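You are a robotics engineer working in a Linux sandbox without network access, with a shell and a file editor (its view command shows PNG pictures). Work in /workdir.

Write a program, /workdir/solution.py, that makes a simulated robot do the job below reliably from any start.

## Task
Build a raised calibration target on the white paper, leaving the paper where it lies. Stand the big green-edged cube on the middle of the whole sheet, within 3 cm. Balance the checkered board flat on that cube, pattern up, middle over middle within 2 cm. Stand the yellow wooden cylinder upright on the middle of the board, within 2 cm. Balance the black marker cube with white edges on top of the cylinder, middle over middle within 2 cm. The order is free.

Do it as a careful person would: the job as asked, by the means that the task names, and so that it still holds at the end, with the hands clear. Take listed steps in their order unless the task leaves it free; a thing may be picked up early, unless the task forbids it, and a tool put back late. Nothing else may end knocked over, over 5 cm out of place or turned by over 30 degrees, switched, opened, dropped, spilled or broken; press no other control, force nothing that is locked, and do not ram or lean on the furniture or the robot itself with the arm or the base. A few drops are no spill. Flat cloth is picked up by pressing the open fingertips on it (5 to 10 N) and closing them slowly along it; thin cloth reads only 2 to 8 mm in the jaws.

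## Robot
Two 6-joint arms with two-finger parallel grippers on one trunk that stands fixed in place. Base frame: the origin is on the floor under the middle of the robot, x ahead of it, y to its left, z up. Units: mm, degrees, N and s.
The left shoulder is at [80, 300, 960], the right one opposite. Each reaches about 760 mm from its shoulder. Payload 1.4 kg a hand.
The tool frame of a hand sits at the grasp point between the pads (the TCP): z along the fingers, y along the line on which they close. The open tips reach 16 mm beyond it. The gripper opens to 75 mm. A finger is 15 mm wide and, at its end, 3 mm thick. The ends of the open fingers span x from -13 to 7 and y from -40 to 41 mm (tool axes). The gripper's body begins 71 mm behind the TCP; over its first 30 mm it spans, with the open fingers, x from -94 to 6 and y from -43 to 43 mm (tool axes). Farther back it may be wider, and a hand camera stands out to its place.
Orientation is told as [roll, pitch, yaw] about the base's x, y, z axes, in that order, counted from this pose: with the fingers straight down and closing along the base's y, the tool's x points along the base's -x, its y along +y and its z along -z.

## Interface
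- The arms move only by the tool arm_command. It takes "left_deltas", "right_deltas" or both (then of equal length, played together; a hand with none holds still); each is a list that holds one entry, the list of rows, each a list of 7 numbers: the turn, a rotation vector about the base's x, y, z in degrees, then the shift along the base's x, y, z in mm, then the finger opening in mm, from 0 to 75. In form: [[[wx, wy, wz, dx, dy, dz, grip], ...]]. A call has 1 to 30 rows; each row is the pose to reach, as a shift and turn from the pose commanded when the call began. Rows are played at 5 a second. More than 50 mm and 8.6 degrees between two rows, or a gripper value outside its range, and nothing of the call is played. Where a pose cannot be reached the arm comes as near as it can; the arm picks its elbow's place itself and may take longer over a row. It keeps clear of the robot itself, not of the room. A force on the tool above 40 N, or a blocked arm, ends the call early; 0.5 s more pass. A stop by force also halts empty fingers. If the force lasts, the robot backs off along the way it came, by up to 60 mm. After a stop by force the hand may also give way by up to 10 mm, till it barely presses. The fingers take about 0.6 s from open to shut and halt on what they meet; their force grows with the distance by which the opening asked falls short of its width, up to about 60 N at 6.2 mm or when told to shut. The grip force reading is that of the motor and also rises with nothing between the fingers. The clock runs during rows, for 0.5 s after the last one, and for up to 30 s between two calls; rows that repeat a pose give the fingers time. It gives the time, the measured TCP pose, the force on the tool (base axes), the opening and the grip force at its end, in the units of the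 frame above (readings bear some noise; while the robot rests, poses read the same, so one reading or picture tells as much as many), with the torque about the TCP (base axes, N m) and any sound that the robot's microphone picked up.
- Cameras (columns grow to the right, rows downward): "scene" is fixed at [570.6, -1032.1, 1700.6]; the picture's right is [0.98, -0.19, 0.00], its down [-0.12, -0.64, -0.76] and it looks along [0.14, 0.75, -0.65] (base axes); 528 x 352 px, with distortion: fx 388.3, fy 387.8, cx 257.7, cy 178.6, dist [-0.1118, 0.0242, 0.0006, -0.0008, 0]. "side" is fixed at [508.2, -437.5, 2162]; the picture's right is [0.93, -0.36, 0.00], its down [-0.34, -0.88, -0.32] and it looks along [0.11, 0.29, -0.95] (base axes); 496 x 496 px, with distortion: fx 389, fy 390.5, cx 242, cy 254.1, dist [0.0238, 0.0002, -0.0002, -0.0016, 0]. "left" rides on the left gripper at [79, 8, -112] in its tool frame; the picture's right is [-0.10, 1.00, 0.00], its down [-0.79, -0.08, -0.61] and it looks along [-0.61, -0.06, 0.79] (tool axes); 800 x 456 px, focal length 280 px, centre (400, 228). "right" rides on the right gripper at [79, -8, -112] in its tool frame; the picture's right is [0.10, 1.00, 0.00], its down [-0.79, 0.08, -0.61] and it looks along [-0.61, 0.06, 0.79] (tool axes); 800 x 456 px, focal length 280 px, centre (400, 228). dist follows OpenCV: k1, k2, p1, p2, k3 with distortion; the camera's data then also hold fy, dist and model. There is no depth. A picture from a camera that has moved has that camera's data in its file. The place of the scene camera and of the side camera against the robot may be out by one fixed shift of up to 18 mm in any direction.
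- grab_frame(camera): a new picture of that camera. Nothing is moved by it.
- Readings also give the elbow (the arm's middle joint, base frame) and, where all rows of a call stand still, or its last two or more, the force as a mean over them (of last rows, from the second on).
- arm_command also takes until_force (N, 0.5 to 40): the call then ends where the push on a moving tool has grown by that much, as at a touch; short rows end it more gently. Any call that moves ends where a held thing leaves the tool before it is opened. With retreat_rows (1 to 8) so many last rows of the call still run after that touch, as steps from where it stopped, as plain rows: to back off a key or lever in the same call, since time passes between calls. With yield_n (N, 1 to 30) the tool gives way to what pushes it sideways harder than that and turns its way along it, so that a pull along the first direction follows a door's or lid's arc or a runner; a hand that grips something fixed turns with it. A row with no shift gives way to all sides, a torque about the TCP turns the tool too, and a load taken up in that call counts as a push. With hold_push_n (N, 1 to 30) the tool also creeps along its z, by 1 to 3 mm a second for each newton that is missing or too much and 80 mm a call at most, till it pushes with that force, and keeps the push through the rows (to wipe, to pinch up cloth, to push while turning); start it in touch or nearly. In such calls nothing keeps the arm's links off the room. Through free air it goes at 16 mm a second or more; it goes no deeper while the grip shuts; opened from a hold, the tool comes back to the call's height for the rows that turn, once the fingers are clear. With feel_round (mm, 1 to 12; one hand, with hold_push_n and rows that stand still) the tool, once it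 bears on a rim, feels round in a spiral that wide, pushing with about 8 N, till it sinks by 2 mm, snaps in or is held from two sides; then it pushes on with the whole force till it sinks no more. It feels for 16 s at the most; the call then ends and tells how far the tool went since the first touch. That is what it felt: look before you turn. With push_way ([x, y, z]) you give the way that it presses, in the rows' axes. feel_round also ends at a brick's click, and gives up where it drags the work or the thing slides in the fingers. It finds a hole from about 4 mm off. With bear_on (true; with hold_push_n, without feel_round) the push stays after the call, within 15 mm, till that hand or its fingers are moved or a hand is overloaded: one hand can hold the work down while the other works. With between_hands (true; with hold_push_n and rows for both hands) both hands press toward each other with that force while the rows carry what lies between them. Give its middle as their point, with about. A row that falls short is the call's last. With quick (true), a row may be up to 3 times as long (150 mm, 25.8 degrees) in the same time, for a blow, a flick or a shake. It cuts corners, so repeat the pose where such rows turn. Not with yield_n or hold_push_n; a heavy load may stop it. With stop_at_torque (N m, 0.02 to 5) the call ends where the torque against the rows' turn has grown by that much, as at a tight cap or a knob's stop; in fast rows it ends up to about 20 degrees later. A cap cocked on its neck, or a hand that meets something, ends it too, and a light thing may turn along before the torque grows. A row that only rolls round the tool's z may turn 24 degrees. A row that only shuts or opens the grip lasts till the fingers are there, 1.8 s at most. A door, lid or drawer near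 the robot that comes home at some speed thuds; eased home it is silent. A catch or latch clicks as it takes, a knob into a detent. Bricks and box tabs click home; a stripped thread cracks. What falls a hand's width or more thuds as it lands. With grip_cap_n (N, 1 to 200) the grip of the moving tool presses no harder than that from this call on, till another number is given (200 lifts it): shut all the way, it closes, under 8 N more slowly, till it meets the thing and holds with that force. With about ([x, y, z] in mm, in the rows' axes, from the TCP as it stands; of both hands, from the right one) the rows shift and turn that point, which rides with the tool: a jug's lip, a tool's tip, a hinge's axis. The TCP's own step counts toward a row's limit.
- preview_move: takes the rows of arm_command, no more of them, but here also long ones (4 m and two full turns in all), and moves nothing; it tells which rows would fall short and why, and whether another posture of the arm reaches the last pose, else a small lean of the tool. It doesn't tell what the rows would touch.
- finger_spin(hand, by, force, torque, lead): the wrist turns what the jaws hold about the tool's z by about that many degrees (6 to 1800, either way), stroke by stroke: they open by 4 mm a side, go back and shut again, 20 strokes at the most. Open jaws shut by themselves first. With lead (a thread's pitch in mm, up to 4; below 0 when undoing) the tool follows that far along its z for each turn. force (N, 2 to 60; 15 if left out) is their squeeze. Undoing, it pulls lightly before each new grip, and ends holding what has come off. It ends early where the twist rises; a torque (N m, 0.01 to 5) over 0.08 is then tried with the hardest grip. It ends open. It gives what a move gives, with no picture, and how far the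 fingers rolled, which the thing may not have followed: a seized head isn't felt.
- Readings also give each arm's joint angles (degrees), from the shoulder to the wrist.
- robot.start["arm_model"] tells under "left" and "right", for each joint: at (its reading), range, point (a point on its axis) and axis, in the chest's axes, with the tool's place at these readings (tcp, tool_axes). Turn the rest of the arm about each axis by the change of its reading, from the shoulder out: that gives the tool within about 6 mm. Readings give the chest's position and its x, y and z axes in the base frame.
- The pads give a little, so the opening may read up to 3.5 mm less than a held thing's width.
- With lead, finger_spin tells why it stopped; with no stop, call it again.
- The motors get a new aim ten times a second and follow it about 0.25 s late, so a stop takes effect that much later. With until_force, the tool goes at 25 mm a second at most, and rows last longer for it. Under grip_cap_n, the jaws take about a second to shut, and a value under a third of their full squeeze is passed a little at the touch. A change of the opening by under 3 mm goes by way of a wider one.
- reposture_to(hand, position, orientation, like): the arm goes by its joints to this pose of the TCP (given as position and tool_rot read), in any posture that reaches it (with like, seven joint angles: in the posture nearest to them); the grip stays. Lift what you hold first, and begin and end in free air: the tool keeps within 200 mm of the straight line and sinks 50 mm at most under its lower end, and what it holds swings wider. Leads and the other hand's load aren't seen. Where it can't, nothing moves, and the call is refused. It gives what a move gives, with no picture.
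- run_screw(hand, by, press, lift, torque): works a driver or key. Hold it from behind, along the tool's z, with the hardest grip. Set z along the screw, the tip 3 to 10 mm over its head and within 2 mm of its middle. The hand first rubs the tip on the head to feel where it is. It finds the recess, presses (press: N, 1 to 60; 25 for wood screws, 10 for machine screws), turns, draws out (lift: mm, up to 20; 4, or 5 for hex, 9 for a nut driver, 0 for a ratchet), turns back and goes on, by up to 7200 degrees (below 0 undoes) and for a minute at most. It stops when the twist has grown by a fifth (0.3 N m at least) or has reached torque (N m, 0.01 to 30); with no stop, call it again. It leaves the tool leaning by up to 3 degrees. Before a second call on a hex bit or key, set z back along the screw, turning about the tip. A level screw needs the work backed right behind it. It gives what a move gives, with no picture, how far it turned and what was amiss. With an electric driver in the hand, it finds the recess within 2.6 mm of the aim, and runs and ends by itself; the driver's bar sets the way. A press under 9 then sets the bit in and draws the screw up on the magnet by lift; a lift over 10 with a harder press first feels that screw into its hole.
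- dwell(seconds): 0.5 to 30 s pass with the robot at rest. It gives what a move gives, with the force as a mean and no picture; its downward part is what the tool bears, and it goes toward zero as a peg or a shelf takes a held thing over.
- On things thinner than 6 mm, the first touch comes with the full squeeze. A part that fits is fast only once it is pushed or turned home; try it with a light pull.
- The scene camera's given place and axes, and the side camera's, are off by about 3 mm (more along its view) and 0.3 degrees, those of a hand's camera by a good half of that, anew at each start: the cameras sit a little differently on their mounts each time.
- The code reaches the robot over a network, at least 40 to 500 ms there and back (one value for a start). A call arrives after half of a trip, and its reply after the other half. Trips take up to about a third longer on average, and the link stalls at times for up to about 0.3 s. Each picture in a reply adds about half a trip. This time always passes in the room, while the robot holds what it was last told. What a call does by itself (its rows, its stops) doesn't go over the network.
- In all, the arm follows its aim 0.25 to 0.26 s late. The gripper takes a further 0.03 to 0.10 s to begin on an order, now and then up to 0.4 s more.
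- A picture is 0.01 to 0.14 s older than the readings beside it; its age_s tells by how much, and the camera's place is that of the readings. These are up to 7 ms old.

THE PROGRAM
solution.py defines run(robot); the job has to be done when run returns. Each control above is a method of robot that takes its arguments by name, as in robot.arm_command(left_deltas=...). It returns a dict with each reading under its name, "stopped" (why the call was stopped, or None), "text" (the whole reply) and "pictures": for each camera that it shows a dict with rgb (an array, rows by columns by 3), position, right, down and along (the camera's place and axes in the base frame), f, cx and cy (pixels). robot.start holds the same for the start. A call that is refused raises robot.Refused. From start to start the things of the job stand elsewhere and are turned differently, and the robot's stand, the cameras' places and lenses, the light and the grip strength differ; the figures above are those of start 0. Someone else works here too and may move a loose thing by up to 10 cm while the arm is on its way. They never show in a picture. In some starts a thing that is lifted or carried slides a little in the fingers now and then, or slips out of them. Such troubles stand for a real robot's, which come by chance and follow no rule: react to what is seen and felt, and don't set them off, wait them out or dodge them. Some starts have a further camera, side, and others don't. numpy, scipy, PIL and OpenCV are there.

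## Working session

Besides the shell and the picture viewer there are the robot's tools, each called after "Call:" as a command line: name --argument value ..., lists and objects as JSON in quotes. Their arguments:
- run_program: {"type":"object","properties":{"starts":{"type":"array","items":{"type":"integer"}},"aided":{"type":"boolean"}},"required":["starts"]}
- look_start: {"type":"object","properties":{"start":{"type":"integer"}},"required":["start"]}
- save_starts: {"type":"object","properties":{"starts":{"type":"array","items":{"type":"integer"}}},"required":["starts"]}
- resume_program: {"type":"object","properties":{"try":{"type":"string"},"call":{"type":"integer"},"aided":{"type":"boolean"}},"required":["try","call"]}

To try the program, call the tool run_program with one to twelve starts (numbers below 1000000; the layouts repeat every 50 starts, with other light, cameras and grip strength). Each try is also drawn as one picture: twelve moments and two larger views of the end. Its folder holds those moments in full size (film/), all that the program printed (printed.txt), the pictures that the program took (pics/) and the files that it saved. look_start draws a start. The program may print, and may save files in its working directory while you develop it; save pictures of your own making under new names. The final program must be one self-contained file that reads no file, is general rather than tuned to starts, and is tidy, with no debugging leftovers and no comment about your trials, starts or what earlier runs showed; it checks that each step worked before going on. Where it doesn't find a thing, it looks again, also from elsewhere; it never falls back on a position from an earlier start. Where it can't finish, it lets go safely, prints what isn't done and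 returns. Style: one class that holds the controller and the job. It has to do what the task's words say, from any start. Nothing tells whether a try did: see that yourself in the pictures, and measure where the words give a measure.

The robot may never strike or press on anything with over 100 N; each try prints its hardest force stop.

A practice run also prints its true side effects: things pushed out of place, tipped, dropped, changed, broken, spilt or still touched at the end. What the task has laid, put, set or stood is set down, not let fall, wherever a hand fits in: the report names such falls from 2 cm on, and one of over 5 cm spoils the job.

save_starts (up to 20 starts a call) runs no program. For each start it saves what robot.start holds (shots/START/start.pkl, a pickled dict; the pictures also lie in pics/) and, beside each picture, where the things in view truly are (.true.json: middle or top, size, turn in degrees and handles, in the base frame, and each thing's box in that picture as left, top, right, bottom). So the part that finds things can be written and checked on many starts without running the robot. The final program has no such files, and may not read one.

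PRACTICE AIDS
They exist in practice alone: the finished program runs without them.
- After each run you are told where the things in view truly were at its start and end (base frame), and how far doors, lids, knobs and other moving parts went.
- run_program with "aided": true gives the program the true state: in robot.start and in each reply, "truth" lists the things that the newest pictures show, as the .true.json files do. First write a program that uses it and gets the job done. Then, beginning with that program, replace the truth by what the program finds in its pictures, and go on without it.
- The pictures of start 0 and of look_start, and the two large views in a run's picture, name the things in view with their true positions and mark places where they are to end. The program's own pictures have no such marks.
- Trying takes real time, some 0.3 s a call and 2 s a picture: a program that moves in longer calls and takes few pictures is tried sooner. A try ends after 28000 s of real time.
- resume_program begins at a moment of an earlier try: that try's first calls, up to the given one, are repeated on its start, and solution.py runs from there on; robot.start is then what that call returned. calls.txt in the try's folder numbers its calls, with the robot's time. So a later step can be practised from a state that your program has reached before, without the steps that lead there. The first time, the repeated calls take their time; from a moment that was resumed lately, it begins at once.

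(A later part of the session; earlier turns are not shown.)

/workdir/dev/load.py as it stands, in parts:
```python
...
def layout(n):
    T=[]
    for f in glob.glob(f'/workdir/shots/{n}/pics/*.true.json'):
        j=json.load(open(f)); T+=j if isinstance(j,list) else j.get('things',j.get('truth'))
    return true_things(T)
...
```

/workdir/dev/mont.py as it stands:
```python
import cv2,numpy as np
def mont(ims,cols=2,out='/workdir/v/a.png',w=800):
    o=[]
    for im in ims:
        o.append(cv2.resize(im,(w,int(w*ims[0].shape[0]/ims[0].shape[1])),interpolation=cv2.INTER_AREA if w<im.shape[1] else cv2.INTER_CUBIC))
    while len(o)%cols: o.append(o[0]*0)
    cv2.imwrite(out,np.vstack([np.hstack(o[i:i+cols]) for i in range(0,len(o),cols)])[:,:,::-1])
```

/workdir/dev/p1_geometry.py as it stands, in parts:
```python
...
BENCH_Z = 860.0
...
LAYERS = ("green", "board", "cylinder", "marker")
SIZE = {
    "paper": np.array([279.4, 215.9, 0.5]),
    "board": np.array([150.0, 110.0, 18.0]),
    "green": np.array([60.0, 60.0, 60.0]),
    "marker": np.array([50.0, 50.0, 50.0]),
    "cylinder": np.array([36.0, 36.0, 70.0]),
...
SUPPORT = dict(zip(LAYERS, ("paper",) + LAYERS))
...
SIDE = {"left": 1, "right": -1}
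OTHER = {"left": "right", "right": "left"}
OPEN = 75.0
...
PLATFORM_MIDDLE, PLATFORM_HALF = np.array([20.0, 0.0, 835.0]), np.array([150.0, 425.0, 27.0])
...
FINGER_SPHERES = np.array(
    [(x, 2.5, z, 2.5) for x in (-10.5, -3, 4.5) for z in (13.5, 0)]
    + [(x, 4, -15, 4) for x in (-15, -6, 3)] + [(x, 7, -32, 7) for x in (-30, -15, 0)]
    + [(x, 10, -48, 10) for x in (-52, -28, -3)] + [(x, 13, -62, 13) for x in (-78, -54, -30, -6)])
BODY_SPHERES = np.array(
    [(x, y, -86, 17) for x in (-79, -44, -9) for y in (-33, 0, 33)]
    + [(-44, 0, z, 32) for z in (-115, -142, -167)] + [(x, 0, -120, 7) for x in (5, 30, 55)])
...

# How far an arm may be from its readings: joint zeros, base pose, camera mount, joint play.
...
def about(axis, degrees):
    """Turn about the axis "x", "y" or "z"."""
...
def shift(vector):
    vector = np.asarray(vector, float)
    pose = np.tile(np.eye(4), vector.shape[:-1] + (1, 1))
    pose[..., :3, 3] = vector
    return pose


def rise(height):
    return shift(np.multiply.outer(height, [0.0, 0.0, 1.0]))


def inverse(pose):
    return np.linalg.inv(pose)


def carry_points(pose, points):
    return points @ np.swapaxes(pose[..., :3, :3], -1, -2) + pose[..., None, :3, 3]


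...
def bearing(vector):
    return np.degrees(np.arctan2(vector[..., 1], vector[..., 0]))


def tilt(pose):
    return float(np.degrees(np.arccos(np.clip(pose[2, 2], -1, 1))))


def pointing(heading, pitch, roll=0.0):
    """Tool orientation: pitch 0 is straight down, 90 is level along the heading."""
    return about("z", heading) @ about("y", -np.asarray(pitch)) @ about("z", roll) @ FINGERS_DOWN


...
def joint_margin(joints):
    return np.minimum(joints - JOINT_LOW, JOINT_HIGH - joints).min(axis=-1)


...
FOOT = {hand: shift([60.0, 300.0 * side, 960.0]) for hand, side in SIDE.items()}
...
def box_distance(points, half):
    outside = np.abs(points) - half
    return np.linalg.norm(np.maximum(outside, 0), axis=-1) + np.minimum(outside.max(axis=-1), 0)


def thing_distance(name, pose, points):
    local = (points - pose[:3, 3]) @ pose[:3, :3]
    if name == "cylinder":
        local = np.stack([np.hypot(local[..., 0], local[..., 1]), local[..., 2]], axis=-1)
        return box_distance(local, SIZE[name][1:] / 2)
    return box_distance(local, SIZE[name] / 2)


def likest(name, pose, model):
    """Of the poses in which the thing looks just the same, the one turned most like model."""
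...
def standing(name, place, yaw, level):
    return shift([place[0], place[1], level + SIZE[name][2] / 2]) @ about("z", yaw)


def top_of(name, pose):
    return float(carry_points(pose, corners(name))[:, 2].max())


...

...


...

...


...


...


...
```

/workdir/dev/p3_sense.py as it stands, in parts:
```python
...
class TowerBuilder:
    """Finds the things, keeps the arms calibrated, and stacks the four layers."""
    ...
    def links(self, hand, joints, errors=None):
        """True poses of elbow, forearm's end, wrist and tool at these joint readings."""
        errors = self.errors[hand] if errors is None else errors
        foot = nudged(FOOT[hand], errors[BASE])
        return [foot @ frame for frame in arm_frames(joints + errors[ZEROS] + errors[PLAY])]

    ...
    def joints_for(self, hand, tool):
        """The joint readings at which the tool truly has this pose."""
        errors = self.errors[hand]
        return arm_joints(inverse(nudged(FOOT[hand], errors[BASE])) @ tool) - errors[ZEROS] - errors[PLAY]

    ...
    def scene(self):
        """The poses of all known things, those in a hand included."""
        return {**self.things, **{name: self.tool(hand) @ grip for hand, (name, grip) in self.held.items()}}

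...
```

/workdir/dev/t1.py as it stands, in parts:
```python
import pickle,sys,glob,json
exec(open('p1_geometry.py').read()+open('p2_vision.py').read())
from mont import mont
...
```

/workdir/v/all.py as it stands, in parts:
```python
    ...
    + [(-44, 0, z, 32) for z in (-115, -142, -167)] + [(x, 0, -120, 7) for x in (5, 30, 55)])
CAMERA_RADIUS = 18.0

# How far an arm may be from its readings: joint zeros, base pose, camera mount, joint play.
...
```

```bash
cd /workdir/dev; python - <<'EOF'
s=open('p1_geometry.py').read()
s=s.replace('''CAMERA_RADIUS = 18.0
''','''CAMERA_SPHERE = {hand: (85, 8 * side, -120, 18) for hand, side in SIDE.items()}
FOREARM_SPHERES = np.array([(0, 0, z, 40) for z in (-252, -190, -126, -63, 0)])
WRIST_SPHERES = np.array([(0, 0, 35, 35), (45, 0, 0, 35)])
PARKED = {hand: np.array([40.0 * side, -10.0, 105.0, 50.0, 0.0, 0.0]) for hand, side in SIDE.items()}
''')
s+='''

def turned_about(pose, place, degrees):
    """The pose turned about the vertical through a place."""
    return shift(place) @ about("z", degrees) @ shift(-np.asarray(place)) @ pose


# ---------------------------------------------------------------- grips

def block_grips(heights):
    """Tool poses in an upright thing's frame with the jaws closing level, and what each costs."""
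    choices = list(product(heights, range(-40, 96, 4)))
    return (np.array([rise(height) @ pointing(0, pitch) for height, pitch in choices]),
            np.array([0.004 * height + 0.001 * abs(pitch - 30) for height, pitch in choices]))


def rim_grips():
    """Tool poses in the board's frame with the jaws round its rim, and what each costs."""
    half = SIZE["board"] / 2 - [RIM_DEPTH, RIM_DEPTH, 9]
    grips, costs = [], []
    for x, y, heading, roll in product(np.linspace(-1, 1, 7), np.linspace(-1, 1, 5), range(0, 360, 15), (-90, 90)):
        grip = shift(half * [x, y, 0]) @ pointing(heading, 90, roll)
        middle = inverse(grip)[:3, 3]
        parts = np.vstack([BODY_SPHERES, CAMERA_SPHERE["left"]])
        room = box_distance(carry_points(grip, parts[:, :3]), SIZE["board"] / 2) - parts[:, 3]
        pad = box_distance(carry_points(grip, PAD_CORNERS), SIZE["board"] / 2 + [0, 0, 50])
        if max(abs(x), abs(y)) == 1 and room.min() > 12 and pad.max() < -3 and middle[2] > 0:
            grips.append(grip)
            costs.append(0.002 * np.linalg.norm(middle) + 0.003 * abs(middle[0]))
    return np.array(grips), np.array(costs)


RIM_DEPTH = 16.0
PAD_CORNERS = np.array(list(product((-9, 6), [0], (0, 14))))
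GRIPS = {"green": block_grips((3, 13)), "marker": block_grips((3, 10)), "cylinder": block_grips((8, 20)),
         "board": rim_grips()}
GRIP_WIDTH = {"green": 60.0, "board": 18.0, "cylinder": 36.0, "marker": 50.0}
APPROACH_WIDTH = {"green": OPEN, "board": 52.0, "cylinder": OPEN, "marker": OPEN}
BACK_OFF, LIFT = 60.0, 30.0
'''
open('p1_geometry.py','w').write(s)
EOF
cat > p4_plan.py <<'EOF'

    # ------------------------------------------------------------ room to move

    def spheres(self, hand, joints, opening):
        """Middles and radii of spheres that cover hand and forearm."""
        _, forearm, wrist, tool = self.links(hand, joints)
        finger = FINGER_SPHERES + [0, opening / 2, 0, 0]
        parts = [(tool, np.vstack([finger, finger * [1, -1, 1, 1], BODY_SPHERES, CAMERA_SPHERE[hand]])),
                 (wrist, WRIST_SPHERES), (forearm, FOREARM_SPHERES)]
        return (np.concatenate([carry_points(frame, part[:, :3]) for frame, part in parts], axis=-2),
                np.concatenate([part[:, 3] for _, part in parts]))

    def world(self, hand, without=(), parked=False):
        """The obstacles for a hand: things by their names, and the other arm as a few big spheres."""
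        other = OTHER[hand]
        own = self.held.get(hand, [None])[0]
        world = {name: pose for name, pose in self.scene().items() if name not in (*without, own, "paper")}
        elbow, forearm, _, tool = self.links(other, PARKED[other] if parked else self.joints(other))
        world["arm"] = np.vstack([carry_points(frame, points) for frame, points in (
            (tool, np.array([(0, 0, -15), (-45, 0, -85), (-45, 0, -160), (55, 0, -120)])),
            (forearm, FOREARM_SPHERES[:, :3]), (elbow, np.outer([-90, -180, -270], [0, 0, 1])))])
        return world

    def room(self, points, world):
        """The distance from each point to the nearest obstacle."""
        outside = np.stack([self.edge - points[..., 0], points[..., 2] - BENCH_Z], axis=-1)
        room = np.minimum(np.linalg.norm(np.maximum(outside, 0), axis=-1) + np.minimum(outside.max(axis=-1), 0),
                          box_distance(points - PLATFORM_MIDDLE, PLATFORM_HALF))
        if not room.size:
            return room
        low, high = points.reshape(-1, 3).min(axis=0), points.reshape(-1, 3).max(axis=0)
        for name, pose in world.items():
            for middle in pose if name == "arm" else [pose[:3, 3]]:
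                if box_distance(middle - (low + high) / 2, (high - low) / 2) < 170:
                    room = np.minimum(room, np.linalg.norm(points - middle, axis=-1) - 55 if name == "arm"
                                      else thing_distance(name, pose, points))
        return room

    def clearance(self, hand, joints, opening, world):
        points, radii = self.spheres(hand, joints, opening)
        return (self.room(points, world) - radii).min(axis=-1)

    def ease(self, hand, stations, opening, world):
        """How well the hand can pass through these tool poses (first axis): 0 is the limit, 1 ample."""
        joints = self.joints_for(hand, np.asarray(stations))
        ease = joint_margin(joints).min(axis=0) / 6
        some = ease > 0
        ease[some] = np.minimum(ease[some], self.clearance(hand, joints[:, some], opening, world).min(axis=0) / 12)
        return np.minimum(ease, 1) + 0.04 * np.clip(ease, 0, 4)

    def grip_ease(self, hand, name, tools, world):
        """The ease of taking or leaving a thing at these tool poses."""
        stations = tools, tools @ rise(-BACK_OFF), rise(LIFT) @ tools
        return self.ease(hand, stations, APPROACH_WIDTH[name], world)

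    # ------------------------------------------------------------ choosing grips

    def pick_options(self, hand, name, pose, grips, world):
        """For each grip, the ease of the best way to take the thing with it, and that tool pose."""
        if name == "board":
            tools = pose @ grips
            level = np.cross([0, 0, 1], tools[:, :3, 2])
            dips = np.array([0, 7, 14, 21])
            turns = Rotation.from_rotvec(np.multiply.outer(dips, level).reshape(-1, 3), degrees=True)
            tools = np.tile(tools, (len(dips), 1, 1, 1))
            tools[..., :3, :3] = turns.as_matrix().reshape(len(dips), -1, 3, 3) @ tools[..., :3, :3]
            extra = 0.008 * dips[:, None]
        else:
            tools, extra = alike_frames(name, pose)[:, None] @ grips, 0
        ease = self.grip_ease(hand, name, tools, world) - extra
        return ease.max(axis=0), tools[ease.argmax(axis=0), np.arange(len(grips))]

    def place_options(self, hand, name, targets, grips, world):
        """For each grip, the ease of the best of these target poses, and that pose."""
        ease = self.grip_ease(hand, name, targets[:, None] @ grips, world)
        return ease.max(axis=0), targets[ease.argmax(axis=0)]

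    def tower_targets(self, name):
        """The poses, in every turn, that a layer may have on its support."""
        below = SUPPORT[name]
        place = self.things[below][:2, 3]
        if name == "green":
            way = min((foot[:2, 3] - place for foot in FOOT.values()), key=np.linalg.norm)
            place = place + way * np.clip(np.linalg.norm(way) - 675, 0, 14) / np.linalg.norm(way)
        return standing(name, place, np.arange(0, 360, 8), top_of(below, self.things[below]))

    def plan_move(self, name, pose, targets, without=(), hands=SIDE):
        """The best hand and grip to bring a thing from a pose to one of the targets."""
        plans = []
        grips, costs = GRIPS[name]
        for hand in hands:
            world = self.world(hand, (name, *without), parked=True)
            pick, tools = self.pick_options(hand, name, pose, grips, world)
            some = np.flatnonzero(pick > 0)
            if len(some):
                place, _ = self.place_options(hand, name, targets, grips[some], world)
                ease = np.minimum(pick[some], place)
                merit = ease + 0.1 * (pick[some] + place) - costs[some]
                best = merit.argmax()
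                plans.append({"ease": ease[best], "merit": merit[best], "hand": hand, "tool": tools[some[best]],
                              "targets": targets, "grip": grips[some[best]]})
        return max(plans, key=lambda plan: plan["merit"], default={"ease": -1.0, "merit": -9.0})
EOF
cat >> p1_geometry.py <<'EOF'


def alike_frames(name, pose):
    """The frames in which a resting cube or cylinder may be gripped with the jaws closing level."""
    pose = likest(name, pose, np.eye(4))
    if name != "cylinder":
        return pose @ about("z", range(0, 360, 90))
    if tilt(pose) < 45:
        return pose @ about("z", range(0, 360, 8))
    return shift(pose[:3, 3]) @ np.array([about("z", bearing(pose[:3, 2]) + end) @ about("y", 90) @ about("z", spin)
                                          for end in (0, 180) for spin in (0, 180)])
EOF
cat > t4.py <<'EOF'
exec(open('load.py').read())
class Fake:
    def __init__(s,n): s.start=pickle.load(open(f'/workdir/shots/{n}/start.pkl','rb'))
def builder(n):
    b=TowerBuilder(Fake(n)); T=layout(n)
    if 'paper' not in T: T['paper']=standing('paper',(580,70),-92,860)
    b.things=T; b.edge=T['paper'][0,3]-251
    return b
def desc(p):
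    if p['ease']<=-1: return 'none'
    t=p['tool']; return '%.2f %s p%d h%d'%(p['ease'],p['hand'][0],np.degrees(np.arccos(-t[2,2])),bearing(t[:3,2]))
if __name__=='__main__':
  print({k:len(v[0]) for k,v in GRIPS.items()})
  for n in range(30):
    b=builder(n); o=''; t=time.time()
    for name in LAYERS:
        tg=b.tower_targets(name)
        if name=='board':
            for dy in (0,):
              for yaw in (-90,-110,-70):
                p=b.plan_move(name,standing(name,(b.edge+16,b.things[name][1,3]+dy),yaw,860),tg); o+=' [%s]'%desc(p)
        else:
            p=b.plan_move(name,b.things[name],tg); o+=' | %s %s'%(name[:3],desc(p))
        b.things[name]=tg[0]
    print(n,int(b.edge),o,'%.1fs'%(time.time()-t))
EOF
python t4.py
```

```text
{'green': 68, 'marker': 68, 'cylinder': 68, 'board': 384}
0 379  | gre 1.06 l p44 h-86 [0.93 l p75 h-60] [0.95 r p76 h40] [0.95 r p76 h-39] | cyl 1.07 r p56 h48 | mar 1.05 l p59 h-4 0.9s
1 379  | gre 1.10 l p52 h-42 [0.99 l p83 h-75] [0.95 r p76 h40] [0.97 r p76 h-39] | cyl 1.10 r p52 h-8 | mar 1.05 r p59 h11 0.7s
2 379  | gre 1.06 l p44 h-79 [0.99 l p83 h-75] [0.95 r p76 h40] [0.97 r p76 h-39] | cyl 1.07 r p56 h64 | mar 1.05 l p59 h11 0.7s
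3 379  | gre 1.06 l p44 h29 [0.99 l p83 h-75] [0.89 l p69 h-50] [0.95 l p76 h-39] | cyl 1.07 r p56 h8 | mar 1.05 l p59 h-11 0.7s
4 379  | gre 1.06 l p44 h43 [0.99 l p83 h-75] [0.95 r p76 h40] [0.98 r p76 h-39] | cyl 1.07 r p56 h-40 | mar 0.29 l p59 h-43 0.6s
5 329  | gre 1.06 l p40 h-71 [0.88 l p69 h-75] [0.77 r p83 h85] [0.88 l p69 h-40] | cyl 1.04 r p64 h15 | mar 1.05 r p52 h0 0.5s
6 379  | gre 1.06 l p52 h-17 [0.99 l p83 h-75] [0.95 r p76 h40] [0.99 l p83 h-70] | cyl 1.10 r p52 h64 | mar 1.05 l p64 h-23 0.6s
7 479  | gre 1.03 l p59 h-29 [0.95 l p83 h-60] [1.01 r p83 h40] [1.02 l p83 h-39] | cyl none | mar none 0.7s
8 379  | gre 1.06 l p44 h-43 [0.99 l p83 h-75] [0.95 r p76 h40] [0.98 r p76 h-39] | cyl 1.07 r p56 h16 | mar 1.05 r p64 h40 0.6s
9 379  | gre 1.06 l p44 h-6 [0.99 l p83 h-75] [0.95 r p76 h24] [0.95 l p76 h-39] | cyl 1.07 r p56 h72 | mar 1.05 l p59 h12 0.7s
10 329  | gre 1.06 l p40 h-38 [0.88 l p69 h-75] [0.88 r p69 h40] [0.88 l p69 h-40] | cyl 1.06 r p56 h8 | mar 1.05 r p52 h-21 0.5s
11 379  | gre 1.06 l p44 h-65 [0.99 l p83 h-75] [0.95 r p76 h40] [0.97 r p76 h-39] | cyl 1.07 r p56 h0 | mar 1.05 l p59 h-26 0.6s
12 379  | gre 1.06 l p44 h49 [0.99 l p83 h-75] [0.95 r p76 h40] [0.95 l p76 h-39] | cyl 1.07 r p56 h8 | mar 1.05 l p59 h-9 0.5s
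13 329  | gre 1.06 l p40 h-1 [0.99 l p83 h-90] [0.91 r p69 h40] [0.99 l p83 h-84] | cyl 1.09 r p44 h0 | mar 1.05 r p52 h-9 0.6s
14 379  | gre 1.06 l p44 h10 [0.93 l p75 h-60] [0.89 l p69 h-50] [0.95 l p76 h-39] | cyl 1.07 r p56 h0 | mar 1.05 l p59 h5 0.6s
15 379  | gre 1.06 l p44 h81 [0.99 l p83 h-75] [0.95 r p76 h40] [0.97 r p76 h-39] | cyl 1.07 r p56 h24 | mar 1.05 l p59 h26 0.6s
16 379  | gre 1.03 l p59 h20 [0.99 l p83 h-75] [0.95 r p76 h40] [0.99 l p83 h-70] | cyl 1.09 r p48 h32 | mar 1.05 r p56 h-14 0.7s
17 379  | gre 1.04 l p56 h-6 [0.99 l p83 h-75] [0.96 r p76 h24] [0.99 l p83 h-70] | cyl 1.07 r p56 h-64 | mar 1.05 r p56 h-7 0.4s
18 379  | gre 1.06 l p56 h-46 [0.99 l p83 h-75] [0.95 r p76 h40] [0.99 l p83 h-70] | cyl 1.09 r p48 h15 | mar 1.04 r p56 h29 0.5s
19 479  | gre -0.83 l p80 h-15 [0.93 l p76 h-45] [0.98 r p76 h40] [1.00 l p83 h-39] | cyl 0.27 r p68 h8 | mar 1.06 r p72 h19 0.9s
20 379  | gre 1.06 l p40 h-31 [0.88 l p69 h-45] [0.94 l p76 h-20] [0.94 l p76 h-39] | cyl 1.04 r p64 h7 | mar 1.05 l p56 h-29 0.8s
21 329  | gre 1.06 l p32 h-17 [0.97 l p83 h-90] [0.88 r p69 h40] [0.88 r p69 h-40] | cyl 1.07 r p56 h8 | mar 1.04 l p48 h13 0.5s
22 379  | gre 1.06 l p36 h2 [0.99 l p83 h-75] [0.95 r p76 h40] [0.96 r p76 h-39] | cyl 0.27 l p68 h-40 | mar 1.05 l p52 h-7 0.6s
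23 379  | gre 1.06 l p44 h-57 [0.99 l p83 h-75] [0.95 r p76 h40] [0.97 r p76 h-39] | cyl 1.07 r p56 h-64 | mar 1.05 l p59 h-27 0.6s
24 379  | gre 1.06 l p52 h-55 [0.99 l p83 h-75] [0.89 l p69 h-50] [0.95 l p76 h-39] | cyl 1.10 r p52 h0 | mar 0.77 l p64 h-42 0.7s
25 379  | gre 1.06 l p40 h38 [0.99 l p83 h-75] [0.89 l p69 h-50] [0.95 r p76 h-39] | cyl 1.05 l p56 h-32 | mar 1.05 l p56 h2 0.7s
26 329  | gre 1.06 l p40 h-6 [0.88 l p69 h-75] [0.77 r p83 h85] [0.88 l p69 h-40] | cyl 1.09 r p44 h48 | mar 1.05 r p52 h18 0.5s
27 379  | gre 1.06 l p40 h26 [0.99 l p83 h-75] [0.95 r p76 h40] [0.95 r p76 h-39] | cyl 1.08 l p59 h-48 | mar 1.05 l p56 h-33 0.7s
28 379  | gre 1.06 l p48 h-28 [0.99 l p83 h-75] [0.95 r p76 h40] [0.95 r p76 h-39] | cyl 1.07 r p56 h-55 | mar 1.05 l p59 h15 0.7s
29 379  | gre 1.06 l p44 h-91 [0.99 l p83 h-75] [0.95 r p76 h40] [0.99 l p83 h-70] | cyl 1.07 r p56 h8 | mar 1.05 l p59 h-24 0.7s
```

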